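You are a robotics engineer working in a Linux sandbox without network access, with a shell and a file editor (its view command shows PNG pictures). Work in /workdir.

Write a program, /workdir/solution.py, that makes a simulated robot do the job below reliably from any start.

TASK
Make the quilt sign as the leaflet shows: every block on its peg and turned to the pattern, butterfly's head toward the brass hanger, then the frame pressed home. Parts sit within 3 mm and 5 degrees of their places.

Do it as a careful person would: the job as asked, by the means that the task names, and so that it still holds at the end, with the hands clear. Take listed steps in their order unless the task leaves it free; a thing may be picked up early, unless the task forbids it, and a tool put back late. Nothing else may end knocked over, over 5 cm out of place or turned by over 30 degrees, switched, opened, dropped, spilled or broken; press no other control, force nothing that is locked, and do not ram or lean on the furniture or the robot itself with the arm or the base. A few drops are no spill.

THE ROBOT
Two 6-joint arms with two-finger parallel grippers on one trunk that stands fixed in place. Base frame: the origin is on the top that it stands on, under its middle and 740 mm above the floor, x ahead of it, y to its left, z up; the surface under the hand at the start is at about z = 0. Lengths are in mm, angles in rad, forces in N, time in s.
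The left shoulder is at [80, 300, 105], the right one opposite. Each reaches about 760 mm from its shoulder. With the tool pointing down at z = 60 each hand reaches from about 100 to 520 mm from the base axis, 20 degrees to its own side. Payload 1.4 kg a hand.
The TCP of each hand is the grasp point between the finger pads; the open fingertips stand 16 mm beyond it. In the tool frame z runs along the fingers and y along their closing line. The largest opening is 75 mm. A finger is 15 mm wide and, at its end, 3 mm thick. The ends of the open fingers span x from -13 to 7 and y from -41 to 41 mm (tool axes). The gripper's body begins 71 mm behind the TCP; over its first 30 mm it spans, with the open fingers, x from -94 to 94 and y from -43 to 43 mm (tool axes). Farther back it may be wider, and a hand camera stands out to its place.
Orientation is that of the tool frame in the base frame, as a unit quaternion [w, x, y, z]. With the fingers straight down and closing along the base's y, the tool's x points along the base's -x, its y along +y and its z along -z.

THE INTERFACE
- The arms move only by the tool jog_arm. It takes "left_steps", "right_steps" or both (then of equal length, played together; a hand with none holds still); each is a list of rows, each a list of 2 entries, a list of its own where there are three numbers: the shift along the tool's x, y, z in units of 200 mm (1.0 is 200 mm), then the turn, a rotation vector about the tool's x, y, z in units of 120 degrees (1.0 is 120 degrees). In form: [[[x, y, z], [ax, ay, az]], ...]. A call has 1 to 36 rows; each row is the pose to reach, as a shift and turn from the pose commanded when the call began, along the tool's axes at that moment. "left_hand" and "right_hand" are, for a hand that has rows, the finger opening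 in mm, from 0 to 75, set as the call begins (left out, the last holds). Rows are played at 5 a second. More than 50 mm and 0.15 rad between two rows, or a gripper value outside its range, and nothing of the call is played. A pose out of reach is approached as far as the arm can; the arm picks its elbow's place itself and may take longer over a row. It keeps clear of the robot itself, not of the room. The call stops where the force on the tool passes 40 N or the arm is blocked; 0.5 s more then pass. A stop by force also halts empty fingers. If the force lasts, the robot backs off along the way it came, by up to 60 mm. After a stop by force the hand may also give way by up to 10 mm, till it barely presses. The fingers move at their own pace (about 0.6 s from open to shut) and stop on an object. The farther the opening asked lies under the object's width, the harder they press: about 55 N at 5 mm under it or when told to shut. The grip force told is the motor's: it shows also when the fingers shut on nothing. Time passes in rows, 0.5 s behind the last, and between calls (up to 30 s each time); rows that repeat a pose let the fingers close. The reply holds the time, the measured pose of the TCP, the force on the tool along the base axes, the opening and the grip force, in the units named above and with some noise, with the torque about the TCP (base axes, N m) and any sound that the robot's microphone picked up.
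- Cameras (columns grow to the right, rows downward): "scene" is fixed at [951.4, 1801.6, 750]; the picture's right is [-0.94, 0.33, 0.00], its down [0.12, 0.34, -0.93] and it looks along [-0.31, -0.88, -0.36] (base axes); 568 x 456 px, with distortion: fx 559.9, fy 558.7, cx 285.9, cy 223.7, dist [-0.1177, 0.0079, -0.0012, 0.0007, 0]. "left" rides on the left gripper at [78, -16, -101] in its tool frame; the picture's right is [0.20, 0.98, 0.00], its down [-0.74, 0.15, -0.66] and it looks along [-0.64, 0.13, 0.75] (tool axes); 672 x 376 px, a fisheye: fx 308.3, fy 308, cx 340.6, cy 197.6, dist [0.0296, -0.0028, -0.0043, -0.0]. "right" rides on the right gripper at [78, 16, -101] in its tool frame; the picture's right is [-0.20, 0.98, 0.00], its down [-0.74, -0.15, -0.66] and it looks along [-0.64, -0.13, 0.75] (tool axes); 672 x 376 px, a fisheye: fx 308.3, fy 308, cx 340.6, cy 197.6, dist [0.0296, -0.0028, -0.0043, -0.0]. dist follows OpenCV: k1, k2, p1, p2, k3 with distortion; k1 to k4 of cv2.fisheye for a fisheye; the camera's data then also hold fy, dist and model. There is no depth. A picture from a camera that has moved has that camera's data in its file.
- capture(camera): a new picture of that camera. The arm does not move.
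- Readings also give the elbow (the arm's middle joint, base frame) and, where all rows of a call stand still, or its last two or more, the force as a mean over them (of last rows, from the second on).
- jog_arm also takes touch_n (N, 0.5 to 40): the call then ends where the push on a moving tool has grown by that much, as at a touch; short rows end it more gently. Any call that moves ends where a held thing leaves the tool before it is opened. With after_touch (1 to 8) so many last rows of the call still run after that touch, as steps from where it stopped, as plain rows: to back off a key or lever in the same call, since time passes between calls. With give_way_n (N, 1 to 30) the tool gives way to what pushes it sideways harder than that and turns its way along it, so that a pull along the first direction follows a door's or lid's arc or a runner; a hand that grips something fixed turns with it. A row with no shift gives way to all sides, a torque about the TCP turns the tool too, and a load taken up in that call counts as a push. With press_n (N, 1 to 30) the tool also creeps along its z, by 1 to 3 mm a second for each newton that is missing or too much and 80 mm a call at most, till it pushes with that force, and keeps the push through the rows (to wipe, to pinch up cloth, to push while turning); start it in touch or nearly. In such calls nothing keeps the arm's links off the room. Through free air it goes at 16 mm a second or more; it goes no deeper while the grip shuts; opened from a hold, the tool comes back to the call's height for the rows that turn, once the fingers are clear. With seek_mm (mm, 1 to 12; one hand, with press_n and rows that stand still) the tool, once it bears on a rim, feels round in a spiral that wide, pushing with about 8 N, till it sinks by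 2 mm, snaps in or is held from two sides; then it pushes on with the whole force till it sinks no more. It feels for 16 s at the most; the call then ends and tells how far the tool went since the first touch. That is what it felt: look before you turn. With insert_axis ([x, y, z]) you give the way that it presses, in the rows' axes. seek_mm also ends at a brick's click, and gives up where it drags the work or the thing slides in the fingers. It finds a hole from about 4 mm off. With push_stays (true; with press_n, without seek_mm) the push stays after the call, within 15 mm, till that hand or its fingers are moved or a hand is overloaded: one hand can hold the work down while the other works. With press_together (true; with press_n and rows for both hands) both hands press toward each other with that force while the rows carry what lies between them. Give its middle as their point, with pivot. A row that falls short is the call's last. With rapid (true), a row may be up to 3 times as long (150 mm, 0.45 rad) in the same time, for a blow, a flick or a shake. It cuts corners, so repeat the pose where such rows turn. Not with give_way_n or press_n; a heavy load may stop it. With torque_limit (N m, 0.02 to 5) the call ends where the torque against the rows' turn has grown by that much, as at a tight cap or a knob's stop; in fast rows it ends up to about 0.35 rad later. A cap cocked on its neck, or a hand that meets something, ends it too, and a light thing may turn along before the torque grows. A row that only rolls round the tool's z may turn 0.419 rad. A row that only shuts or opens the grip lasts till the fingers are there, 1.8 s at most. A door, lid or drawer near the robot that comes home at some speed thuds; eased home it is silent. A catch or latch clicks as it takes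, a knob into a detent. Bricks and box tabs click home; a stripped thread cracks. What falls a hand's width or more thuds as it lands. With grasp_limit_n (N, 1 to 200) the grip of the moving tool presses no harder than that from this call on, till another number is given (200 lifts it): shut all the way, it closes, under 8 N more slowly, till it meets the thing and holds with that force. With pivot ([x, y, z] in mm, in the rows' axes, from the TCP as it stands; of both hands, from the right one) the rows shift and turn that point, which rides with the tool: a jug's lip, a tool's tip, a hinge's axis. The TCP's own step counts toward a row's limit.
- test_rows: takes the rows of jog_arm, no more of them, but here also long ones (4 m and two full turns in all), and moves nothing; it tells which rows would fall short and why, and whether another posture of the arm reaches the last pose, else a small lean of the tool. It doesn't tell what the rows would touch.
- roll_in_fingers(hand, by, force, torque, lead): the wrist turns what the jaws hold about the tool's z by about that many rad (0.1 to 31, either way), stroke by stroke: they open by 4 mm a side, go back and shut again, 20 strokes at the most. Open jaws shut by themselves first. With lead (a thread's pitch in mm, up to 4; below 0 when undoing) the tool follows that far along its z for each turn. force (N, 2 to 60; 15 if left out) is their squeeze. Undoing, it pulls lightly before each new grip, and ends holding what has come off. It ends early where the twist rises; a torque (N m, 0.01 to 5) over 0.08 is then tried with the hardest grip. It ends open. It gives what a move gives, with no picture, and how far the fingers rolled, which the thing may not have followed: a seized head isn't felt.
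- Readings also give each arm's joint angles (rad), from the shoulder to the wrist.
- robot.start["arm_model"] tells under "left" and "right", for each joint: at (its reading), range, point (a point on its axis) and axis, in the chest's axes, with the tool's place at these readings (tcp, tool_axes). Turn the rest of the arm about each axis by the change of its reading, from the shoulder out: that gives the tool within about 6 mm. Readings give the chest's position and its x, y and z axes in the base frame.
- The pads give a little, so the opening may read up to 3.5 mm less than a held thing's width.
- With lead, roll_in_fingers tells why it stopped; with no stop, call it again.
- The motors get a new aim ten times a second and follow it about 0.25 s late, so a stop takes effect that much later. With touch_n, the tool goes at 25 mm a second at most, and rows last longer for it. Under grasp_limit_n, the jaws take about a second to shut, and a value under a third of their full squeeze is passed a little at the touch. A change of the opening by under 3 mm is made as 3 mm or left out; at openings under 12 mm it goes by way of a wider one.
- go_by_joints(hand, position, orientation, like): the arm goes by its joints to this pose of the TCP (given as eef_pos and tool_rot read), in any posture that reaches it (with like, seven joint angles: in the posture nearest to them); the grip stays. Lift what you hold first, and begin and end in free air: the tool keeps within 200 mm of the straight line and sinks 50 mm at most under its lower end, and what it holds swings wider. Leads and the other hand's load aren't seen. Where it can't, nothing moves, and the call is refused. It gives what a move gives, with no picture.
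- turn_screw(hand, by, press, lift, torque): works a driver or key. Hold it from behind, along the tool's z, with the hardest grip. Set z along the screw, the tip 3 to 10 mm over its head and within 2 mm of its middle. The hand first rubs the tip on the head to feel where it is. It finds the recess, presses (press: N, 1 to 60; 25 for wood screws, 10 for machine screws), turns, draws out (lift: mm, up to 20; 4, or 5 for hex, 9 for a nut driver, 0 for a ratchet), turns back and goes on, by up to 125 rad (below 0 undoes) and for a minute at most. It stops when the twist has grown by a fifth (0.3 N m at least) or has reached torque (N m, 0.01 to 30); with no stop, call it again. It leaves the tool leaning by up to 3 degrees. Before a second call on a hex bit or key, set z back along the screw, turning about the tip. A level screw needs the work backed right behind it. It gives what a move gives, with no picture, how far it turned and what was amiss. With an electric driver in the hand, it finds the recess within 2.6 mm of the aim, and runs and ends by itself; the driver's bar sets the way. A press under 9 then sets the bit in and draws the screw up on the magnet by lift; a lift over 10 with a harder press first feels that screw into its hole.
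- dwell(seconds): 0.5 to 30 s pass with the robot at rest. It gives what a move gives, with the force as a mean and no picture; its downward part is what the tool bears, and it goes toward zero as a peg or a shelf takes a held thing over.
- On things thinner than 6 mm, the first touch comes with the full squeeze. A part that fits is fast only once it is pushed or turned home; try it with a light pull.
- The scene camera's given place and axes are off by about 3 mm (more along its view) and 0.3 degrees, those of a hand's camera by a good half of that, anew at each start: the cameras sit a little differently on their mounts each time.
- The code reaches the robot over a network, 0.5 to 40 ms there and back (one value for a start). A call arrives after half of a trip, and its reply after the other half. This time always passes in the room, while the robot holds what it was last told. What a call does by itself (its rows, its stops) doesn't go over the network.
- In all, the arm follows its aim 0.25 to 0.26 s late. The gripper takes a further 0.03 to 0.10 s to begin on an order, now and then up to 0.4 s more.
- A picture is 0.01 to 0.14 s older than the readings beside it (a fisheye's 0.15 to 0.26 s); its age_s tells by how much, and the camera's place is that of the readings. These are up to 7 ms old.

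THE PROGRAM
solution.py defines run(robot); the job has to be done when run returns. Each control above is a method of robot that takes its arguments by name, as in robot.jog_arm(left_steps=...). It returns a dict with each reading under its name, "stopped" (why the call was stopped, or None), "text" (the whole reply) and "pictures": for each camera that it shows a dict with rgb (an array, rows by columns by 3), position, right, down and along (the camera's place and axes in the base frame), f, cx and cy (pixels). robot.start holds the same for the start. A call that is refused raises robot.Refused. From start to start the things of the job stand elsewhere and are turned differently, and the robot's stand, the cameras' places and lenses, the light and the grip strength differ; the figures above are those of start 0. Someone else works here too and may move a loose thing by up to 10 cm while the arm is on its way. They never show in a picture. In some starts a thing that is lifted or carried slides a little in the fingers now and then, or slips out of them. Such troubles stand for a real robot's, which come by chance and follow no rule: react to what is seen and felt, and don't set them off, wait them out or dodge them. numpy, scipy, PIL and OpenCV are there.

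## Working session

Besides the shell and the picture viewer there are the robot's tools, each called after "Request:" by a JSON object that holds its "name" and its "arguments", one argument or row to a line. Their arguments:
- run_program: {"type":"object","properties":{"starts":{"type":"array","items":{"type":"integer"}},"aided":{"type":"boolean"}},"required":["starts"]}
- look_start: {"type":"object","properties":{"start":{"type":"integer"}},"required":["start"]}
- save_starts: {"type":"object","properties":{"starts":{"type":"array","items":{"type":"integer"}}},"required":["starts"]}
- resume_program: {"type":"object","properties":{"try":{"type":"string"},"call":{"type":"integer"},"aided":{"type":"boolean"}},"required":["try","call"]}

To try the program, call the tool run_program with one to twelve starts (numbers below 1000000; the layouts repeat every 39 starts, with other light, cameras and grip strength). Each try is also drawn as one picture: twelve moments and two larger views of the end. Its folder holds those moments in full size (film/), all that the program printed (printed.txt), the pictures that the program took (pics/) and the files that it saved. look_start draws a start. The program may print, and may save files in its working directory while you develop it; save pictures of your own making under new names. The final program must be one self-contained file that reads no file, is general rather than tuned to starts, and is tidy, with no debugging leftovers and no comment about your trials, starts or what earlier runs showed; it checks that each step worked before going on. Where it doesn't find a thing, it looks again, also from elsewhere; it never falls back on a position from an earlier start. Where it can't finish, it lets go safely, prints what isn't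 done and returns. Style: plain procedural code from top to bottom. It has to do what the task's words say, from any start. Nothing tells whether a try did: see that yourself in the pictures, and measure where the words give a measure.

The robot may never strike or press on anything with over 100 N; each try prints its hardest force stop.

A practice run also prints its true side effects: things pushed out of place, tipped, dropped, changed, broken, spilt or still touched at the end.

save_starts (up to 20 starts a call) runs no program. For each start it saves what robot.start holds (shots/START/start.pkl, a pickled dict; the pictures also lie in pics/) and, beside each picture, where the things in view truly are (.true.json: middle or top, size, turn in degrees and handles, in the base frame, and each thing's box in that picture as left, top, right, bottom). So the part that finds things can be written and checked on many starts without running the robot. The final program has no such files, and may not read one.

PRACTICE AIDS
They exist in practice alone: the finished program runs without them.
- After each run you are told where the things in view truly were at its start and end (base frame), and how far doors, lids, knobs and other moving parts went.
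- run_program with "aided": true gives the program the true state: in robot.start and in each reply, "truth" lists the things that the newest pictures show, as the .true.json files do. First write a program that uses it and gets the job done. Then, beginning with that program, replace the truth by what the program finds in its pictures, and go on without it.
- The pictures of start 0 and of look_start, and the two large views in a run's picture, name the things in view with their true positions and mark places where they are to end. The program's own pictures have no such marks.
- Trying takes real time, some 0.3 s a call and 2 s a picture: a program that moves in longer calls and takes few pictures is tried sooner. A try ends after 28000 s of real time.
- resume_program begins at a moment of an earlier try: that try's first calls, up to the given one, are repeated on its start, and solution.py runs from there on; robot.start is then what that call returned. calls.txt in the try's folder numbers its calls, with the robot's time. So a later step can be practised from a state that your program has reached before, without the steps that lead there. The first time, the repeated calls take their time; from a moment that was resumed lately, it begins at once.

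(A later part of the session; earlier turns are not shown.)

```bash
cd /workdir; cat src/d_world.py src/e_plan.py
```

```text
# ---------------------------------------------------------------- what is known of the table

CELL, MAP_CORNER, MAP_SHAPE = 5.0, np.array([-300.0, -900.0]), (260, 360)
MAP_PLACES = MAP_CORNER + CELL * np.moveaxis(np.indices(MAP_SHAPE), 0, -1)
FRAME_SEAT = flat(0, 0, RIM_TOP)
LEVELS, LOW_THINGS, UNSEEN = (0, 20, 45, 65, 85, 110, 140, 180, 230), 45, 300


def thing_boxes(kind, T):
    if kind != "frame":
        return [box(T, BLOCK_HALF, BLOCK_TOP)]
    half = [(FRAME_HALF - FRAME_INNER) / 2, FRAME_HALF]
    return [box(T @ flat(0, 0, 0, k * QUARTER) @ flat(FRAME_WALL, 0, 0), half, FRAME_TOP) for k in range(4)]


def sign_boxes(job):
    """The board with its cleats and hanger, its pegs, and the parts that are on it."""
    B = board_pose(job["calibration"])
    boxes = [box(B, BOARD_HALF + 18, RIM_TOP + 2), box(B @ flat(0, BOARD_HALF + 18, 0), 18, 5),
             box(B, PITCH + PEG_HALF, PEG_TOP)]
    boxes += [box(B @ T, BLOCK_HALF, BLOCK_TOP) for T in job["placed"].values()]
    boxes += thing_boxes("frame", B @ FRAME_SEAT) if job["frame_on"] else []
    return boxes if job["board_found"] else []


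def fill_hull(image, points, value):
    cv2.fillConvexPoly(image, cv2.convexHull(np.round(points).astype(np.int32)), float(value))


def held_pose(job):
    """Where the held thing is in its hand's camera frame."""
    return inverse(job["held"]["grip"] @ job["mount"][job["held"]["hand"]])


def camera_of(job, view):
    return true_tool(view["hand"], view["joints"], job["calibration"]) @ job["mount"][view["hand"]]


def board_seen(job, view):
    """The board's pose as this view shows it, else as it is known."""
    return board_pose(job["calibration"]) if view["board"] is None else camera_of(job, view) @ view["board"]


def take_view(job, hand):
    """Takes a picture, finds the board and the loose blocks in it, and calibrates the arm by them."""
    picture = job["robot"].capture(camera=hand)["pictures"][hand]
    snap(job)  #D
    view = make_view(picture, hand, gap_now(job, hand), job["mount"][hand], job["tint"][hand])
    view.update(hand=hand, joints=joints_now(job, hand), board=None, hiding=[])
    terms = ARM_TERMS[hand]
    job["doubt"][terms, terms] += np.diag(0.04 * ARM_DOUBT) ** 2
    if job["held"]:
        if not job["held"]["toppled"]:
            measure_grip(job, view)
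        view["hiding"] = thing_boxes(job["held"]["kind"], held_pose(job))
    if not job["board_found"]:
        locate_board(job, view)
    if job["board_found"]:
        guess0 = inverse(camera_of(job, view)) @ board_pose(job["calibration"])  #D
        fit = fit_board(job, view)
        if fit and calibrate(job, hand, view["joints"], fit):
            view["board"] = fit["pose"]
        note("  board", hand, view["board"] is not None, fit and (round(fit["share"], 2), fit["count"], mmdeg(inverse(guess0) @ fit["pose"])))  #D
    view["fits"] = []
    for fit in find_blocks(view, camera_of(job, view)):
        in_hand = job["held"] and np.linalg.norm((fit["pose"] - held_pose(job))[:3, 3]) < 30
        from_board = inverse(board_seen(job, view)) @ camera_of(job, view) @ fit["pose"]
        on_board = job["board_found"] and abs(from_board[:2, 3]).max() < BOARD_HALF + 12
        if not (in_hand or on_board) and table_around(view, fit["pose"]) > 0.3 and calibrate(job, hand, view["joints"], fit):
            view["fits"].append(fit)
    return view


def same_turn(fit, guess):
    """The fit of a square thing, renamed by quarter turns so that it is turned like the guess."""
    if fit:
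        k = round(yaw_of(inverse(fit["pose"]) @ guess) / QUARTER)
        fit.update(pose=fit["pose"] @ flat(0, 0, 0, k * QUARTER), info=turned(fit["info"], turn(2, k * QUARTER)))
    return fit


def fit_board(job, view):
    """The board's fit in this view, or None. As its pegs repeat, only a view of most of it may put it far from its known place."""
    guess = inverse(camera_of(job, view)) @ board_pose(job["calibration"])
    hiding = view["hiding"] or (thing_boxes("frame", guess @ FRAME_SEAT) if job["frame_on"] else [])
    fit_from = lambda T: fit_model(view, lambda eye: board_edges(job["placed"], eye), T, spread(5, 4, 1.5, 2),
                                   (6, 4, 2.5, 1.2, 0.7), hiding)
    fits = [fit_from(guess)]
    if fits[0]["share"] < 0.75 and fits[0]["sight"] > 50:
        fits += [fit_from(guess @ flat(x, y, 0)) for x in (-11, 0, 11) for y in (-11, 0, 11) if x or y]
        if not job["placed"]:
            fits += filter(None, [same_turn(find_board(view, camera_of(job, view), spread(20, 15, 4, 10)), guess)])
    fits = [f for f in fits if f["share"] > 0.72 and f["count"] >= 45
            and (np.linalg.norm((f["pose"] - guess)[:3, 3]) < 22 or f["share"] > 0.8 and f["count"] > 150)]
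    return dict(max(fits, key=lambda f: f["share"]), kind="board") if fits else None


def locate_board(job, view):
    fit = find_board(view, camera_of(job, view), spread(20, 15, 4, 10))
    scores = hanger_scores(view, fit["pose"]) if fit else np.zeros(4)
    if scores.max() > 0.12 and np.sort(scores)[-2] < scores.max() / 3:
        B = camera_of(job, view) @ fit["pose"] @ flat(0, 0, 0, scores.argmax() * QUARTER)
        job["calibration"][BOARD_TERMS], job["board_found"] = [B[0, 3], B[1, 3], yaw_of(B)], True


def measure_grip(job, view):
    """Finds how the held thing sits in the fingers now."""
    held = job["held"]
    guess = held_pose(job)
    fit = fit_thing(view, held["kind"], guess, spread(3, 3, 4, 4))
    if held["seen"]:
        unmoved = fit_thing(view, held["kind"], guess, spread(0.3, 0.3, 0.5, 0.5), (1.2, 0.7))
        fit = unmoved if unmoved["good"] and unmoved["share"] > fit["share"] - 0.05 else fit
    if not fit["good"] or fit["share"] < 0.8:
        tips = inverse(job["mount"][held["hand"]]) @ flat(*TIP)
        slides = [pose(turn(1, angle * DEG), [x, 0, z]) for angle in (0, -12, 12, -25, 25)
                  for x, z in ((0, 0), (0, 6), (-7, 0), (7, 0))]
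        fits = [fit_thing(view, held["kind"], tips @ slide @ inverse(tips) @ guess, spread(5, 5, 8, 8), (6, 4, 2.5, 1.2, 0.7))
                for slide in slides]
        fit = max([fit] + fits, key=merit)
    held["seen"] = fit["good"]
    note("  grip", round(fit["share"], 2), fit["count"], fit.get("face"), fit["good"], mmdeg(inverse(guess) @ fit["pose"]))  #D
    if fit["good"]:
        held["grip"] = inverse(job["mount"][held["hand"]] @ fit["pose"])


def bare_table_at(view, T, kind):
    """Whether the picture plainly shows the table where this thing was thought to be."""
    points = np.vstack([corners(B, 0.5 * half, 0) for B, half in thing_boxes(kind, T)])
    table = layer_at(view, "table", points, view["hiding"])
    return len(table) >= 9 and table.mean() > 0.6 and np.linalg.norm(T[:3, 3]) < 480


def unexplained(view, known, kind):
    """The view without what the known blocks, given as kinds and poses in the camera's frame, account for."""
    rest = dict(view, clear=view["clear"].copy())
    covered, painted = np.zeros((2,) + view["clear"].shape, np.float32)
    for other, T in known:
        paint = project(view, apply(T, np.array([[1, 1, 0], [-1, 1, 0], [1, -1, 0]]) * BLOCK_HALF + [0, 0, BLOCK_TOP]))
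        fill_hull(covered, project(view, corners(*box(T, BLOCK_HALF, BLOCK_TOP), 1)), 1)
        fill_hull(painted, paint, 1)
        if other == kind:
            fill_hull(rest["clear"], paint, 0)
    rest["body"] = np.where(covered, view["butterfly" if kind == "butterfly" else "cream"] * (0.4 + 0.6 * painted), view["body"])
    return rest


def fallen_block_fits(job, view, camera, boxes):
    """Fits of the missing block: home on some peg in any turn, or else face up and askew, or toppled."""
    kind, last, B = job["missing"]["kind"], job["missing"]["pose"], inverse(camera) @ board_seen(job, view)
    seats = [B @ slot_pose(slot) @ flat(0, 0, 0, k * QUARTER) for slot in PATTERN if slot not in job["placed"] for k in range(4)]
    fits = [fit_on_peg(view, kind, T, boxes) for T in seats if face_score(view, T, kind) > 0.6]
    if any(f["good"] for f in fits):
        return fits
    known = [(PATTERN[slot][0], B @ T) for slot, T in job["placed"].items()]
    known += [(t["kind"], inverse(camera) @ t["measured"]) for t in job["loose"] if t["kind"] != "frame"]
    rest = unexplained(view, known, kind)
    for T in [last] + [T for z in (10, 33) for T in block_guesses(rest, camera, kind, z) if apart(T, last) < 200]:
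        fits += fit_askew(view, kind, inverse(camera) @ T, boxes)
    fits += [painted_side_up(view, fit, kind) for fit in fit_toppled(rest, camera, last[:2, 3], boxes)]
    return [f for f in fits if all(np.linalg.norm(middle_of(f["pose"]) - middle_of(T)) > 15 for _, T in known)]


def borne(job, kind, T):
    """Whether a thing at this pose is neither sunk in the table nor afloat over all that is known."""
    points = np.vstack([corners(B, half, 0) for B, half in thing_boxes(kind, T)])
    return -6 < points[:, 2].min() < at_places(draw_boxes(sign_boxes(job) + loose_boxes(job), 2), points).max() + 8


def find_missing(job, view, camera):
    """A fit of the thing that left the fingers and may have come to lie on the sign or askew, or None."""
    kind, last, B = job["missing"]["kind"], job["missing"]["pose"], inverse(camera) @ board_seen(job, view)
    boxes = [box(B @ T, BLOCK_HALF - 2, BLOCK_TOP - 2) for T in job["placed"].values()]
    if kind == "frame":
        guesses = [last] + [T for z in (15, 35) for T in frame_guesses(view, camera, z)[:1] if apart(T, last) < 200]
        fits = [fit for T in guesses for fit in fit_askew(view, kind, inverse(camera) @ T, boxes)]
    else:
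        fits = fallen_block_fits(job, view, camera, boxes)
    job["allfits"] = fits  #D
    fits = [f for f in fits if f["good"] and f["share"] > 0.72 and f["range"] < 350 and borne(job, kind, camera @ f["pose"])]
    note("  MISSING", kind, [(f["kind"], round(f["share"], 2), f["count"], mmdeg(camera @ f["pose"])) for f in sorted(fits, key=merit)[-2:]])  #D
    return max(fits, key=lambda f: merit(f) - 0.2 * (f["kind"] == "body"), default=None)


def note_things(job, view):
    """Brings the list of loose things and the height map up to date. Marks the things that this view shows."""
    camera = camera_of(job, view)
    fits = list(view["fits"])
    if not job["frame_on"] and not (job["held"] and job["held"]["kind"] == "frame"):
        fits += filter(None, [find_frame(view, camera)])
    for thing in job["loose"]:
        thing["seen"] = False
    for fit in fits:
        T, near = camera @ fit["pose"], 35 + 0.05 * fit["range"] if fit["kind"] != "frame" else np.inf
        matches = [t for t in job["loose"] if t["kind"] == fit["kind"] and apart(t["pose"], T) < near]
        thing = min(matches, key=lambda t: apart(t["pose"], T), default=None) or add_thing(job, fit["kind"], T)
        record(thing, camera, same_turn(fit, inverse(camera) @ thing["pose"]) if fit["kind"] == "frame" else fit)
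    for thing in [t for t in job["loose"] if not t["seen"]]:
        guess = inverse(camera) @ thing["pose"]
        if np.linalg.norm(guess[:3, 3]) < 330:
            prior = spread(6, 5, 4, 4) if thing["askew"] else spread(8, 2.5, 1, 4)
            fit = fit_thing(view, thing["model"], guess, prior, (8, 5, 2.5, 1.2, 0.7), view["hiding"])
            if fit["good"]:
                record(thing, camera, fit, thing["askew"])
        if not thing["seen"] and bare_table_at(view, guess, thing["kind"]):
            forget(job, thing)
    fit = find_missing(job, view, camera) if job["missing"] else None
    if fit:
        record(add_thing(job, job["missing"]["kind"], camera @ fit["pose"]), camera, fit, True)
    carve(job, view, camera)


def add_thing(job, kind, T):
    """Enters a loose thing, which may be the one that was missing."""
    thing = {"kind": kind, "pose": T, "range": np.inf, "moves": 0}
    if job["missing"] and job["missing"]["kind"] == kind and apart(job["missing"]["pose"], T) < 200:
        thing["moves"], job["missing"] = job["missing"]["moves"], None
    job["loose"].append(thing)
    return thing


def record(thing, camera, fit, may_lean=False):
    T = camera @ fit["pose"]
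    askew = fit["kind"] == "body" or may_lean and (T[2, 3] > 6 or lean_of(T) > (2.5 if thing["kind"] == "frame" else 7) * DEG)
    if fit["range"] < max(thing["range"], 260) or apart(T, thing["pose"]) > 12 + 0.04 * fit["range"]:
        thing.update(pose=T if askew else levelled(T), range=fit["range"])
    thing.update(seen=True, model=fit["kind"], askew=askew, measured=T if askew else levelled(T, T[2, 3]))


def is_toppled(thing):
    return thing["model"] == "body" or lean_of(thing["pose"]) > 40 * DEG


def forget(job, thing):
    job["loose"] = [t for t in job["loose"] if t is not thing]


def mark_missing(job, kind, T, moves=0):
    job["missing"] = {"kind": kind, "pose": T, "moves": moves}


def carve(job, view, camera):
    """Lowers the height map wherever the view looks past a place onto the table or a known low thing."""
    table = view["table"].copy()
    low = table.copy()
    boxes = sign_boxes(job) if view["board"] is not None else []
    boxes += [b for t in job["loose"] if t["seen"] for b in thing_boxes(t["kind"], t["pose"])]
    for T, half in boxes:
        fill_hull(low, project(view, corners(inverse(camera) @ T, half, 10)), 1)
    clear = view["clear"].copy()
    for T, half in view["hiding"]:
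        fill_hull(clear, project(view, corners(T, half, 3)), 0)
    table, low = (cv2.erode((cv2.blur(mask, (3, 3)) > 0.5) * clear, np.ones((5, 5), np.uint8)) for mask in (table, low))
    near = np.linalg.norm(MAP_PLACES - camera[:2, 3], axis=-1) < 700
    for level in LEVELS:
        cells = near & (job["heights"] > level)
        if cells.any() and level < camera[2, 3] - 30:
            points = np.c_[MAP_PLACES[cells], np.full(cells.sum(), level)]
            u, v = np.round(project(view, apply(inverse(camera), points))).astype(int).T
            mask = low if level >= LOW_THINGS else table
            passed = mask[v.clip(0, mask.shape[0] - 1), u.clip(0, mask.shape[1] - 1)] > 0.5
            job["heights"][cells] = np.where(passed, level, job["heights"][cells])


def look(job, hand):
    view = take_view(job, hand)
    note_things(job, view)
    return view


def draw_boxes(boxes, margin):
    heights = np.zeros(MAP_SHAPE, np.float32)
    for T, half in sorted(boxes, key=lambda b: b[0][2, 3] + b[1][2]):
        points = corners(T, half, margin)
        fill_hull(heights, ((points[:, :2] - MAP_CORNER) / CELL)[:, ::-1], points[:, 2].max())
    return heights


def loose_boxes(job, without=None):
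    return [b for t in job["loose"] if t is not without for b in thing_boxes(t["kind"], t["pose"])]


def ground(job):
    """The height of all that the hands must keep clear of."""
    tall = np.where(job["heights"] > LOW_THINGS, job["heights"], 0).astype(np.float32)
    tall = cv2.dilate(cv2.morphologyEx(tall, cv2.MORPH_OPEN, np.ones((3, 3), np.uint8)), np.ones((5, 5), np.uint8))
    return np.maximum(tall, draw_boxes(sign_boxes(job) + loose_boxes(job), 2))


def free_room(job, thing):
    """For each cell of the map, how far bare table reaches all round it once the thing is out of the way."""
    bare = job["heights"] == 0
    if "pose" in thing:
        bare |= draw_boxes(thing_boxes(thing["kind"], thing["pose"]), 25) > 0
    bare = cv2.morphologyEx(bare.astype(np.uint8), cv2.MORPH_CLOSE, np.ones((3, 3), np.uint8))
    bare[draw_boxes(sign_boxes(job) + loose_boxes(job, thing), 2) > 0] = 0
    return CELL * cv2.distanceTransform(bare, cv2.DIST_L2, 5)


def at_places(heights, places):
    i, j = np.moveaxis(np.round((places[..., :2] - MAP_CORNER) / CELL).astype(int), -1, 0)
    return heights[i.clip(0, MAP_SHAPE[0] - 1), j.clip(0, MAP_SHAPE[1] - 1)]

# ---------------------------------------------------------------- planning

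OPENING = {"block": 72.0, "frame": 44.0}
GRIP_DEPTH = {"block": 7.0, "frame": 17.0}
DROOP = {"block": 6.0, "frame": 22.0}
TILTS = np.array([0, 10, 20, 30, 38, 45]) * DEG
TILT_COST = {"table": [0, 0.3, 0.8, 1.5, 4, 9], "block": [0, 3, 8, 16, 50, 100], "frame": [0, 0.5, 1.5, 3, 10, 30]}


def sort_of(kind):
    return "frame" if kind == "frame" else "block"


def hand_points(hand, gap):
    """Points over the outside of the fingers, the gripper, its camera and the wrist, in the tool frame."""
    fingers = [[x, s * (gap / 2 + out), z] for s in (-1, 1) for xs, out, z in
               (((-7, 5), 3, 15), ((-24, 7), 5, -4), ((-50, -20, 7), 12, -33), ((-62, -25, 8), 24, -55)) for x in xs]
    body = [[x, y, z] for x, z in ((-100, -63), (50, -71), (94, -71)) for y in (-43, 0, 43)]
    body += [[x, y, -80] for x in (-55, 5) for y in (-70, 70)]
    camera = [[105, y - 16 * SIDE[hand], -105] for y in (-30, 30)]
    return np.array(fingers + body + camera + [[-90, 0, -170], [-44, -45, -170], [-44, 45, -170]], float)


def crowding(heights, T, points, clearance):
    """How many of these points, for each pose, lie in or just over something."""
    places = T[..., None, :3, 3] + np.einsum("...ij,nj->...ni", T[..., :3, :3], points)
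    return np.clip((at_places(heights, places) + clearance - places[..., 2]) / 10, 0, 1).sum(-1)


def pose_cost(job, hand, T, heights, gap):
    """How awkward it is for the hand to come down to these poses; infinite where it can't."""
    q = joints_for(job, hand, T)
    margin = np.minimum(reach_margin(job, hand, T), reach_margin(job, hand, flat(0, 0, 25) @ T))
    cost = np.full(margin.shape, np.inf)
    ok = margin > 0.02
    cost[ok] = (3 * np.clip(1 - margin[ok] / 0.12, 0, 1) + 0.2 * abs(q[ok][:, 5]) + 8 * np.clip(-q[ok][:, 1] - 0.25, 0, 1)
                + 3 * crowding(heights, T[ok], hand_points(hand, gap), 4))
    for failed in job["failed"]:
        cost += 3 * ((abs(T - failed)[..., :3, 3].max(-1) < 15) & (abs(T - failed)[..., :3, :3].max((-1, -2)) < 0.12))
    return cost


def grip_choices(kind):
    """Tool poses in the thing's frame, and what each costs for a move on the table and for one onto the board."""
    sort, grips, costs = sort_of(kind), [], []
    for tilt, on_table, on_board in zip(TILTS, TILT_COST["table"], TILT_COST[sort]):
        if sort == "frame":
            for along in (0, -25, 25, -50, 50):
                for heading in (-QUARTER, QUARTER):
                    grips.append(tool_pose(FRAME_WALL, along, FRAME_TOP - GRIP_DEPTH[sort], heading, tilt))
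                    costs.append((on_table + (along / 40) ** 2, on_board + (along / 28) ** 2))
            continue
        grips.append(tool_pose(0, 0, BLOCK_TOP - GRIP_DEPTH[sort], 0, tilt))
        costs.append((on_table, on_board))
        if 0 < tilt < 35 * DEG:
            grips.append(tool_pose(0, 0, BLOCK_TOP - GRIP_DEPTH[sort], 0, -tilt))
            costs.append((1.5 * on_table, np.inf))
        if tilt > 25 * DEG:
            for skew, lean, extra in ((12, 0, 2), (-12, 0, 2), (12, 9, 6), (-12, -9, 6)):
                tips = pose(turn(0, lean * DEG), [0, 0, BLOCK_TOP - GRIP_DEPTH[sort]])
                grips.append(tips @ tool_pose(0, 0, 0, skew * DEG, tilt))
                costs.append((on_table + extra, np.inf))
    quarters = pose(turn(2, np.arange(4) * QUARTER), np.zeros(3))
    return (quarters[:, None] @ np.array(grips)).reshape(-1, 4, 4), np.tile(costs, (4, 1))


def table_spots(job, thing):
    """Poses on bare table where the thing could be set down, and what their narrowness costs."""
    needed, wanted, every = (134, 150, 5) if thing["kind"] == "frame" else (46, 75, 5)
    room, places = free_room(job, thing)[::every, ::every], MAP_PLACES[::every, ::every]
    reach = np.min([np.linalg.norm(places - foot(hand)[:2], axis=-1) for hand in HANDS], 0)
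    ok = (room > needed) & (reach > 180) & (reach < 540) & (places[..., 0] > 90) & (abs(places[..., 1]) < 480)
    yaws = np.arange(0, 90 if thing["kind"] == "frame" else 360, 30) * DEG
    spots = pose(turn(2, yaws), np.c_[places[ok], np.zeros(ok.sum())][:, None]).reshape(-1, 4, 4)
    return spots, np.repeat(2 * np.clip((wanted - room[ok]) / (wanted - needed), 0, 1), len(yaws))


def plan_move(job, things, goals):
    """The best next move that brings one of the things toward one of the goals: straight there, or else
    to a spot on the table where a hand can take it anew. None where there is no way."""
    heights, gap = ground(job), OPENING[sort_of(things[0]["kind"])]
    grips, costs = grip_choices(things[0]["kind"])
    put = np.array([pose_cost(job, hand, flat(0, 0, 10) @ goals[:, None] @ grips, heights, gap) for hand in HANDS]) + costs[:, 1]
    picks = [np.array([pose_cost(job, hand, t["pose"] @ grips, heights, gap) for hand in HANDS]) for t in things]
    best = {"cost": np.inf}
    for thing, pick in zip(things, picks):
        total = pick[:, None] + put + apart(thing["pose"], goals[0]) / 300 + 100 * (thing["askew"] and thing["kind"] != "frame")
        h, goal, g = np.unravel_index(total.argmin(), total.shape)
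        if total.min() < best["cost"]:
            best = {"cost": total.min(), "thing": thing, "hand": HANDS[h], "grip": grips[g], "goal": goals[goal], "direct": True}
    for thing, pick in zip(things, picks):
        detour = 4 + 8 * thing["moves"] + pick.min()
        spots, narrow = table_spots(job, thing) if detour + put.min() < best["cost"] else ([], [])
        if len(spots):
            via = np.full((len(HANDS), len(spots), len(grips)), np.inf)
            for h, hand in enumerate(HANDS):
                useful = (pick[h] + costs[:, 0] < (pick + costs[:, 0]).min() + 6) | (put[h].min(0) < put.min() + 6)
                via[h][:, useful] = pose_cost(job, hand, spots[:, None] @ grips[useful], heights, gap)
            way = sum(np.linalg.norm(spots[:, :2, 3] - T[:2, 3], axis=1) for T in (thing["pose"], goals[0]))
            onward = np.minimum((via + put.min(1)[:, None]).min((0, 2)), 200) + narrow + way / 300
            total = (pick + costs[:, 0])[:, None] + via + onward[:, None] + detour - pick.min()
            h, spot, g = np.unravel_index(total.argmin(), total.shape)
            if total.min() < best["cost"]:
                best = {"cost": total.min(), "thing": thing, "hand": HANDS[h], "goal": spots[spot], "direct": False,
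                        "grip": flat(0, 0, 0 if thing["kind"] == "frame" else -3) @ grips[g]}
    return best if np.isfinite(best["cost"]) else None


def plan_righting(job, thing):
    """A move that sets a toppled block down so that it falls face up, or else on edge, or at least in the open. Or None."""
    heights, gap, (spots, narrow) = ground(job), OPENING["block"], table_spots(job, thing)
    quarters, slants = (a.ravel() for a in np.meshgrid(np.arange(4) * QUARTER, np.arange(-180, 180, 5) * DEG))
    grips = tool_pose(0, 0, BLOCK_TOP / 2, quarters, slants)
    picks, best = thing["pose"] @ grips, {"cost": np.inf}
    tipped = np.arccos(-picks[:, 2, 2].clip(-1, 1))
    steep = np.where(tipped < 42 * DEG, 8 * tipped ** 2, np.inf) + 3 * (picks[:, 2, 0] < -0.45)
    for hand in HANDS if len(spots) else []:
        pick = pose_cost(job, hand, picks, heights, gap) + steep
        away = [np.linalg.norm(spots[:, :2, 3] - place[:2], axis=1) for place in (thing["pose"][:, 3], foot(hand))]
        for tilt in np.array([-40, -20, 0, 20, 35, 45]) * DEG:
            lean = abs(wrap(slants - tilt))
            total = pick + np.select([lean < 46 * DEG, abs(lean - QUARTER) < 12 * DEG, lean > 165 * DEG],
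                                     [6 * lean, 20 + 15 * abs(lean - QUARTER), 31 + thing["moves"]], np.inf)
            g = total.argmin()
            put = tool_pose(0, 0, BLOCK_HALF * np.sin(lean[g]) + BLOCK_TOP / 2 * abs(np.cos(lean[g])), 0, tilt)
            cost = total[g] + pose_cost(job, hand, spots @ put, heights, gap) + 4 * tilt ** 2
            cost += 2 * narrow + away[0] / 150 + np.clip(away[1] - 350, 0, None) / 20
            if cost.min() < best["cost"]:
                best = {"cost": cost.min(), "thing": thing, "hand": hand, "grip": grips[g], "direct": False,
                        "goal": spots[cost.argmin()] @ put @ inverse(grips[g])}
    return best if np.isfinite(best["cost"]) else None


def raised(job, hand, T, rise, pull=0.0):
    """Joint angles with the tool higher by rise, drawn in toward its foot by pull or as far as its reach demands."""
    inward = foot(hand)[:2] - T[:2, 3]
    radius = np.linalg.norm(inward)
    pulls = np.minimum(pull + np.arange(0, 300, 5), max(radius - 190, 0))
    rises = np.r_[np.arange(rise, 0, -10), 0]
    shifts = np.array([[*(inward * p / radius), r] for r in rises for p in pulls])
    poses = pose(np.eye(3), shifts) @ T
    return np.nan_to_num(joints_for(job, hand, poses[np.minimum(reach_margin(job, hand, poses), 0.01).argmax()]))


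def level_way(hand, a, b):
    """Joint angles from a to b along which the tool's height changes evenly."""
    q = np.linspace(a, b, 13)
    T = forward(hand, q)
    T[:, 2, 3] = np.linspace(T[0, 2, 3], T[-1, 2, 3], len(T))
    level = backward(hand, T)
    return np.where((joint_margin(level) > 0)[:, None], level, q)


def plan_way(job, hand, goal):
    """The way of joint angles to the goal that keeps best clear of things, and low while something is held."""
    start, points = job["command"][hand], hand_points(hand, gap_now(job, hand))
    heights, clearance = np.maximum(ground(job), BLOCK_TOP), 12 + 10 * min(job["knocks"], 3)
    if job["held"]:
        sagging = flat(0, 0, -DROOP[sort_of(job["held"]["kind"])])
        boxes = thing_boxes(job["held"]["kind"], inverse(job["held"]["grip"]) @ sagging)
        points = np.vstack([points] + [corners(T, half, 4) for T, half in boxes])
    ends = [true_tool(hand, q, job["calibration"]) for q in (start, goal)]
    best = (np.inf, None)
    for level in (0, 60, 80, 100, 140):
        for pull in (0, 70, 160, 300):
            tops = [raised(job, hand, T, max(level - apply(T, TIP)[2], 0), pull) for T in ends]
            stations = [start] + tops + [goal]
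            way = np.vstack([level_way(hand, a, b) for a, b in zip(stations, stations[1:])])
            q = in_rows(hand, way, 15, 0.08)
            T = true_tool(hand, q, job["calibration"])
            cost = 5 * crowding(heights, T, points, clearance).sum() + 3 * np.clip(8 - body_room(hand, q), 0, None).sum()
            cost += len(T) * (0.1 + (0.003 if job["held"] else 0) * T[:, 2, 3].mean())
            best = min(best, (cost, way), key=lambda option: option[0])
    note("  way cost", round(best[0], 1))  #D
    return best[1]
```

```bash
cd /workdir; cat src/f_move.py src/g_work.py
```

```text
# ---------------------------------------------------------------- moving a hand

def go_to_joints(job, hand, q):
    """Goes to these joint angles in a way that also fixes what the arm is commanded to."""
    T = forward(hand, q)
    x, y, z, w = Rotation.from_matrix(T[:3, :3]).as_quat()
    try:
        job["reading"] = job["robot"].go_by_joints(hand=hand, position=T[:3, 3].tolist(), orientation=[w, x, y, z],
                                                   like=np.insert(q, 2, 0).tolist())
        job["command"][hand] = joints_now(job, hand) if job["reading"]["stopped"] else q
    except job["robot"].Refused:
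        job["command"][hand] = joints_now(job, hand)


def astray(job, hand):
    """Whether the hand is farther from where it was sent than its soft joints account for."""
    miss = to_step(inverse(forward(hand, job["command"][hand])) @ forward(hand, joints_now(job, hand)))
    return np.linalg.norm(miss[:3]) > 35 or np.linalg.norm(miss[3:]) > 0.1


def travel(job, hand, goal, gap=None):
    """Takes the hand through free air to these joint angles, and back where it catches. Tells whether it got there."""
    start, way = job["command"][hand], plan_way(job, hand, goal)
    rows = in_rows(hand, way, 22, 0.1) if job["held"] else in_rows(hand, way, 38, 0.135)
    job["bias"][hand] = -JOINT_SAG
    arrived = follow(job, hand, np.vstack([rows, [goal]]), gap)
    come_to_rest(job, hand)
    report(job, hand, "travel", true_tool(hand, goal, job["calibration"]))  #D
    if arrived and astray(job, hand):
        note("RESYNC")  #D
        go_to_joints(job, hand, goal)
        if astray(job, hand):
            note("CAUGHT")  #D
            follow(job, hand, np.vstack([rows[::-1], [start] * 2]))
            arrived = False
    job["knocks"] += not arrived and (not job["held"] or still_held(job))
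    return arrived


def park(job, hand):
    """Draws the hand in and turns it outward, out of the other one's way."""
    azimuths = SIDE[hand] * np.array([45, 30, 60, 15]) * DEG
    T = tool_pose(*(foot(hand)[:2, None] + 200 * np.array([np.cos(azimuths), np.sin(azimuths)])), 140, azimuths)
    choice = crowding(ground(job), T, hand_points(hand, 75), 15).argmin()
    return any(travel(job, hand, raised(job, hand, T[choice], 0), 75) for _ in range(3))


def use_hand(job, hand):
    if job["working"] not in (None, hand):
        park(job, job["working"])
    job["working"] = hand


def move(job, hand, T, mm=12, shake=False, gap=None):
    """A short straight move to this pose, with the joints' friction led ahead of or shaken out."""
    start, goal = job["command"][hand], joints_for(job, hand, T) + job["bias"][hand]
    if not np.isfinite(goal).all():
        return False
    lead = JOINT_LAG * np.clip((goal - joints_now(job, hand)) / 0.02, -1, 1)
    rows = in_rows(hand, level_way(hand, start, goal), mm, 0.1) + lead
    stiffer = np.interp(goal[2], [0.8, 1.5], [1.6, 1.0])
    ending = goal + DITHER * [1, stiffer, stiffer, 1, 1, 1] if shake else [goal + lead, goal]
    moved = follow(job, hand, np.vstack([rows, ending]), gap)
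    report(job, hand, "move", T)  #D
    return moved


def settle(job, hand, T, across, up):
    """Brings the fingertips to within these distances of the pose in free air, and learns how the joints sag there."""
    for _ in range(3):
        if not move(job, hand, T, shake=True):
            return False
        off = tips_miss(job, hand, T)
        if np.linalg.norm(off) > 25:
            return False
        miss = joints_now(job, hand) - joints_for(job, hand, T)
        job["bias"][hand] = np.clip(job["bias"][hand] - (0.8 if np.linalg.norm(off) > 6 else 0.4) * miss, -0.04, 0.04)
        if (off < [across, up]).all():
            break
    return True


def set_fingers(job, hand, gap):
    follow(job, hand, [job["command"][hand]] * 4, gap)
    report(job, hand, "fingers", tool_now(job, hand))  #D


def rise(job, hand, by, gap=None):
    """Lifts the hand straight up from where it is."""
    T = tool_now(job, hand)
    stations = [job["command"][hand]] + [raised(job, hand, T, height) + job["bias"][hand] for height in (min(by, 25), by)]
    risen = follow(job, hand, np.vstack([in_rows(hand, stations, 10, 0.1), stations[-1:]]), gap)
    come_to_rest(job, hand)
    report(job, hand, "rise", flat(0, 0, by) @ T)  #D
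    return risen


# ---------------------------------------------------------------- looking round

def look_out(job, hand, azimuth, radius, height):
    """Turns the hand's camera to a part of the table. Tells whether the hand got there."""
    azimuth = SIDE[hand] * azimuth * DEG
    T = tool_pose(foot(hand)[0] + radius * np.cos(azimuth), foot(hand)[1] + radius * np.sin(azimuth), height, azimuth)
    if radius > 250 and crowding(ground(job), T, hand_points(hand, 75), 15) > 0:
        return False
    use_hand(job, hand)
    return travel(job, hand, raised(job, hand, T, 0), 75)


def looks_at(job, place, count):
    """Gives one view after another of this place, each from another side."""
    headings, tilts, backs = (a.ravel() for a in np.meshgrid(np.arange(0, 360, 20) * DEG, TILTS[::2], (0, 60)))
    T = tool_pose(place[0] - backs * np.cos(headings), place[1] - backs * np.sin(headings), 105, headings, tilts)
    costs = np.array([pose_cost(job, hand, T, ground(job), 75) + 2 * (hand != job["working"]) for hand in HANDS])
    costs += 4 * tilts + backs / 30
    for _ in range(count):
        h, k = np.unravel_index(costs.argmin(), costs.shape)
        if costs[h, k] > 20:
            return
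        costs += 6 * np.clip(1 - abs(wrap(headings - headings[k])) / QUARTER, 0, 1)
        use_hand(job, HANDS[h])
        travel(job, HANDS[h], raised(job, HANDS[h], T[k], 0), 75)
        yield look(job, HANDS[h])


def survey(job):
    """Sweeps both cameras over the table, and only then reads the views, with the arms calibrated by all of them."""
    views = []
    for hand in HANDS:
        for azimuth in (30, -5, -40, -75):
            look_out(job, hand, azimuth, 210, 155)
            views.append(take_view(job, hand))
    for view in views:
        note_things(job, view)


def search(job, found):
    """Looks from one place after another until found() holds."""
    for radius, height, azimuths in ((210, 155, (-58, -22, 12)), (340, 110, (-65, -40, -15, 10, 35)),
                                     (190, 150, (-105, -80, -45, -10, 25, 60))):
        for hand in sorted(HANDS, key=lambda h: h != job["working"]):
            for azimuth in azimuths:
                if found():
                    return True
                note("SEARCH")  #D
                if look_out(job, hand, azimuth, radius, height):
                    look(job, hand)
    return found()


def all_known(job, kind):
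    wanted = [PATTERN[slot][0] for slot in PATTERN if slot not in job["placed"]] + ["frame"]
    return sum(t["kind"] == kind for t in job["loose"]) >= wanted.count(kind)


def find_things(job, kind):
    """The loose things of this kind, looked for where none is known. One that lies askew comes before all others."""
    of_kind = lambda: [t for t in job["loose"] if t["kind"] == kind]
    if job["missing"]:
        for _ in looks_at(job, job["missing"]["pose"][:2, 3], 5):
            if not job["missing"]:
                break
        search(job, lambda: not job["missing"] or all_known(job, kind))
        job["missing"] = None
    search(job, of_kind)
    return [t for t in of_kind() if t["askew"]] or of_kind()

# ---------------------------------------------------------------- taking and setting down

HELD_GAP = {"block": (42, 52), "frame": (14, 25)}
MOST_MOVES = 20


def lose_hold(job):
    """The held thing counts as missing from now on, till a picture shows where it has come to lie."""
    held, job["held"] = job["held"], None
    if held:
        mark_missing(job, held["kind"], tool_now(job, held["hand"]) @ inverse(held["grip"]), held["moves"])


def still_held(job):
    if job["held"]:
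        low, high = HELD_GAP[sort_of(job["held"]["kind"])]
        if not low < gap_now(job, job["held"]["hand"]) < high:
            note("LOST", job["held"]["kind"])  #D
            lose_hold(job)
    return job["held"] is not None


def let_go(job, hand, gap):
    """Opens the fingers, lifts the hand clear and looks at what it left."""
    set_fingers(job, hand, gap)
    lose_hold(job)
    rise(job, hand, 65)
    return look(job, hand)


def stayed(thing, planned, within):
    return thing["seen"] and apart(thing["pose"], planned) < within and abs(yaw_of(inverse(planned) @ thing["pose"])) < 10 * DEG


def reach_round(job, hand, thing, grip):
    """Brings the open fingers down on both sides of the thing. Tells whether they stand right to take it."""
    planned = thing["pose"]
    target, slack = planned @ grip, np.array([4.0, 3.0] if thing["kind"] == "frame" or thing["askew"] else [2.5, 1.6])
    top = max(corners(T, half, 0)[:, 2].max() for T, half in thing_boxes(thing["kind"], planned))
    if not settle(job, hand, flat(0, 0, min(top + 14 - apply(target, TIP)[2], 45)) @ target, 3.5, 7):
        return False
    for leeway in (1, 1.2, 1.6, 1.6):
        if not settle(job, hand, target, *slack) or tips_miss(job, hand, target)[1] > 6:
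            return False
        look(job, hand)
        if not stayed(thing, planned, 7):
            return False
        target = thing["measured"] @ grip
        note("  pregrasp", tips_miss(job, hand, target), thing["measured"][:3, 3])  #D
        if (tips_miss(job, hand, target) < leeway * slack).all():
            return True
    return False


def pick_up(job, plan):
    """Takes the thing with the planned grip and lifts it. Tells whether it is in the hand."""
    thing, hand, grip = plan["thing"], plan["hand"], plan["grip"]
    kind, sort, planned = thing["kind"], sort_of(thing["kind"]), thing["pose"]
    use_hand(job, hand)
    travel(job, hand, raised(job, hand, planned @ grip, 58), OPENING[sort])
    look(job, hand)
    if stayed(thing, planned, 25):
        if reach_round(job, hand, thing, grip):
            job["held"] = {"kind": kind, "hand": hand, "grip": grip, "moves": thing["moves"], "toppled": is_toppled(thing), "seen": False}
            forget(job, thing)
            set_fingers(job, hand, 0)
            if still_held(job) and rise(job, hand, 28 + DROOP[sort]) and still_held(job):
                look(job, hand)
                if job["held"]["seen"] or job["held"]["toppled"]:
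                    return True
                move(job, hand, thing["measured"] @ grip)
        let_go(job, hand, OPENING[sort])
    if not thing["seen"] or stayed(thing, planned, 7):
        job["failed"].append(planned @ grip)
    if not thing["seen"]:
        forget(job, thing)
        if not all_known(job, kind):
            mark_missing(job, kind, planned, thing["moves"])
    return False


def free_spot(job, wanted):
    """The pose nearest to the wanted one at which the held thing can be set down as it is held, or None."""
    held = job["held"]
    spots, narrow = table_spots(job, held)
    if not len(spots):
        return None
    spots = spots @ inverse(levelled(wanted)) @ wanted
    cost = pose_cost(job, held["hand"], spots @ held["grip"], ground(job), OPENING[sort_of(held["kind"])]) + narrow
    cost += np.linalg.norm(spots[:, :2, 3] - wanted[:2, 3], axis=1) / 40 + abs(spots - wanted)[:, :2, :2].max((1, 2))
    return spots[cost.argmin()] if np.isfinite(cost.min()) else None


def set_down(job, spot):
    """Sets the held thing down on the table at or near this pose."""
    held = job["held"]
    hand, sort = held["hand"], sort_of(held["kind"])
    held["moves"] += 1
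    for attempt in range(4):
        chosen = free_spot(job, spot)
        if attempt and arrived and (chosen is None or apart(chosen, spot) < 30):
            break
        spot = spot if chosen is None else chosen
        arrived = travel(job, hand, raised(job, hand, spot @ held["grip"], 26 + DROOP[sort]))
        if not still_held(job):
            break
        look(job, hand)
    if still_held(job) and settle(job, hand, flat(0, 0, 6 + DROOP[sort] / 2) @ spot @ held["grip"], 5, 4) and still_held(job):
        move(job, hand, flat(0, 0, -2) @ spot @ held["grip"], 4, shake=True)
    let_go(job, hand, OPENING[sort])


def put_back(job, plan):
    """Ends an attempt that went wrong, with the thing back on the table if it is still in the hand."""
    if still_held(job) and rise(job, plan["hand"], 20 + DROOP[sort_of(job["held"]["kind"])]) and still_held(job):
        set_down(job, levelled(plan["thing"]["pose"]))
    else:
        let_go(job, plan["hand"], OPENING[sort_of(plan["thing"]["kind"])])


def next_move(job, kind, seats):
    """The plan for the next move that brings a thing of this kind nearer to one of these seats, or None."""
    things = find_things(job, kind)
    if not things:
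        return None
    if is_toppled(things[0]):
        return plan_righting(job, things[0])
    return plan_move(job, things, board_pose(job["calibration"]) @ seats)


def fetch(job, plan):
    """Carries out the plan as far as the table goes. Tells whether the thing is then in the hand, ready for its seat."""
    note("PLAN", plan["thing"]["kind"], plan["hand"], plan["direct"], round(plan["cost"], 1), plan["thing"]["pose"][:2, 3], plan["goal"][:2, 3], np.degrees(np.arccos(-plan["grip"][2, 2])), plan["thing"]["askew"])  #D
    if pick_up(job, plan) and not plan["direct"]:
        set_down(job, plan["goal"])
    return job["held"] is not None


def lying_at(job, kind, seat, turns):
    """Whether a thing of this kind was found lying on this seat of the board. It then counts as loose no more."""
    for thing in find_things(job, kind):
        T = inverse(board_pose(job["calibration"]) @ seat) @ thing["pose"]
        if np.hypot(*T[:2, 3]) < 5 and T[2, 3] < 11 and lean_of(T) < 12 * DEG and abs(wrap(yaw_of(T), 2 * np.pi / turns)) < 7 * DEG:
            forget(job, thing)
            return True
    return False


# ---------------------------------------------------------------- the blocks

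def held_against(job, view, T):
    """The held thing's pose as seen from the place T on the board, as a shift and a turn."""
    return to_step(inverse(board_seen(job, view) @ T) @ camera_of(job, view) @ held_pose(job))


def tip_depth(grip):
    """How far under the held block's top the fingertips reach."""
    return BLOCK_TOP - apply(grip, TIP + [[x, y, 0] for x in (-4, 4) for y in (-10, 10)])[:, 2].min() - 1.3


def put_on_peg(job, slot):
    """Lowers the held block onto its peg, shy of its neighbours. Tells whether it may be let go there."""
    held, seat = job["held"], slot_pose(slot)
    hand, B = held["hand"], board_pose(job["calibration"])
    beside = [np.subtract(other, slot) for other in job["placed"] if abs(np.subtract(other, slot)).sum() == 1]
    away = -np.sum(beside + [(0, 0)], 0)
    over_neighbour = any(abs((seat @ held["grip"])[:2, 1] @ way) > 0.7 for way in beside)
    place = lambda z, shy: flat(*(shy * away), z) @ seat
    if not any(travel(job, hand, raised(job, hand, B @ place(0, 2.5) @ held["grip"], 42)) or not job["held"] for _ in range(2)):
        return False
    for wide in (False, False, True, True, True):
        hover = place(28, 4 if wide else 2.5)
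        if not still_held(job) or not settle(job, hand, B @ hover @ held["grip"], 3, 4.5) or not still_held(job):
            return False
        view = look(job, hand)
        B, miss = board_seen(job, view), held_against(job, view, hover)
        note("  above", slot, miss[:3], np.degrees(miss[3:]))  #D
        if not held["seen"] or reach_margin(job, hand, B @ seat @ held["grip"]) < 0:
            return False
        if np.hypot(*miss[:2]) > 4 or np.linalg.norm(miss[3:]) > 2.5 * DEG:
            continue
        lowest = np.clip(tip_depth(held["grip"]) - 0.7, 1.5, 5) if over_neighbour else 1.5
        stops = [place(15, 4), place(14, 0.6)] if wide else [place(15, 1.2)]
        if not all(move(job, hand, B @ stop @ held["grip"], 4, shake=True) for stop in stops):
            continue
        for push in (0, 4):
            move(job, hand, B @ place(lowest - push, 0.4) @ held["grip"], 4, shake=True)
            if not still_held(job):
                return False
            miss = held_against(job, look(job, hand), seat)
            note("  lowered", slot, lowest, miss[:3], np.degrees(miss[3:]))  #D
            if miss[2] < PEG_SHOULDER - FIELD_TOP + (1.3 if np.hypot(*miss[:2]) < 1.3 else 0.4) and np.hypot(*miss[:2]) < 3:
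                return True
            if miss[2] > PEG_TOP - FIELD_TOP + 2 or np.hypot(*miss[:2]) > 2:
                break
    return False


def check_block(job, view, slot):
    """How far the block on this peg stands proud, or None where it isn't seen there."""
    seat = inverse(camera_of(job, view)) @ board_seen(job, view) @ slot_pose(slot)
    others = [box(seat @ inverse(slot_pose(slot)) @ T, BLOCK_HALF - 2, BLOCK_TOP - 1.5)
              for other, T in job["placed"].items() if other != slot]
    home = fit_on_peg(view, PATTERN[slot][0], seat, others)
    fits = [fit_thing(view, PATTERN[slot][0], seat @ flat(0, 0, z), spread(0.3, 3, 2, 1.5), (2.5, 1.2, 0.7), others)
            for z in (0, 6)]
    fit = max([home] + fits, key=lambda f: f["share"])
    note("  check", slot, [(round(f["share"], 2), f["count"], round(f["face"], 2), mmdeg(inverse(seat) @ f["pose"])) for f in [home] + fits])  #D
    if fit["share"] < 0.65 or fit["face"] < 0.7:
        return None
    T = inverse(seat) @ fit["pose"]
    return T[2, 3] + BLOCK_HALF * lean_of(T) / 2


def press_block(job, slot):
    """Pushes a block that has stuck on its peg home with the shut fingertips."""
    x, y = (board_pose(job["calibration"]) @ slot_pose(slot))[:2, 3]
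    headings, tilts = (a.ravel() for a in np.meshgrid(np.arange(0, 360, 20) * DEG, TILTS[:5]))
    T = tool_pose(x, y, SIGN_TOP + 6, headings, tilts)
    costs = np.array([pose_cost(job, hand, T, ground(job), 0) + 4 * tilts + 2 * (hand != job["working"]) for hand in HANDS])
    h, k = np.unravel_index(costs.argmin(), costs.shape)
    hand = HANDS[h]
    use_hand(job, hand)
    note("PUSH")  #D
    if np.isfinite(costs.min()) and travel(job, hand, raised(job, hand, T[k], 30), 0) and settle(job, hand, flat(0, 0, 10) @ T[k], 4, 5):
        move(job, hand, flat(0, 0, -20) @ T[k], 5, shake=True)
    rise(job, hand, 25)
    return let_go(job, hand, OPENING["block"])


def block_sits(job, view, slot):
    """Whether the block sits home on its peg, pushed down where needed. If not, it counts as missing."""
    proud = check_block(job, view, slot)
    for limit in (2.5, 4):
        if proud is not None and proud > limit:
            proud = check_block(job, press_block(job, slot), slot)
    if proud is None or proud > 4:
        del job["placed"][slot]
        mark_missing(job, PATTERN[slot][0], board_pose(job["calibration"]) @ slot_pose(slot))
    return slot in job["placed"]


def place_block(job, slot):
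    """Fetches a block of the slot's kind and seats it there. Tells whether it sits."""
    kind, seat, found_there = PATTERN[slot][0], slot_pose(slot), False
    note("SLOT", slot)  #D
    for _ in range(MOST_MOVES):
        found_there = not found_there and lying_at(job, kind, seat, 1)
        if found_there:
            job["placed"][slot] = seat
            view = look(job, job["working"])
        else:
            plan = next_move(job, kind, seat[None])
            if plan is None:
                return False
            if not fetch(job, plan):
                continue
            if not put_on_peg(job, slot):
                put_back(job, plan)
                continue
            job["placed"][slot], job["held"] = seat, None
            view = let_go(job, plan["hand"], 57)
        if block_sits(job, view, slot):
            return True
    return False


def doubtful_slots(job):
    """The slots whose blocks no view of the whole sign shows home and turned to the pattern."""
    slots = list(job["placed"])
    for view in looks_at(job, board_pose(job["calibration"])[:2, 3], 4):
        prouds = [check_block(job, view, slot) for slot in slots]
        slots = [slot for slot, proud in zip(slots, prouds) if proud is None or proud > 3]
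        if not slots:
            break
    return slots
```

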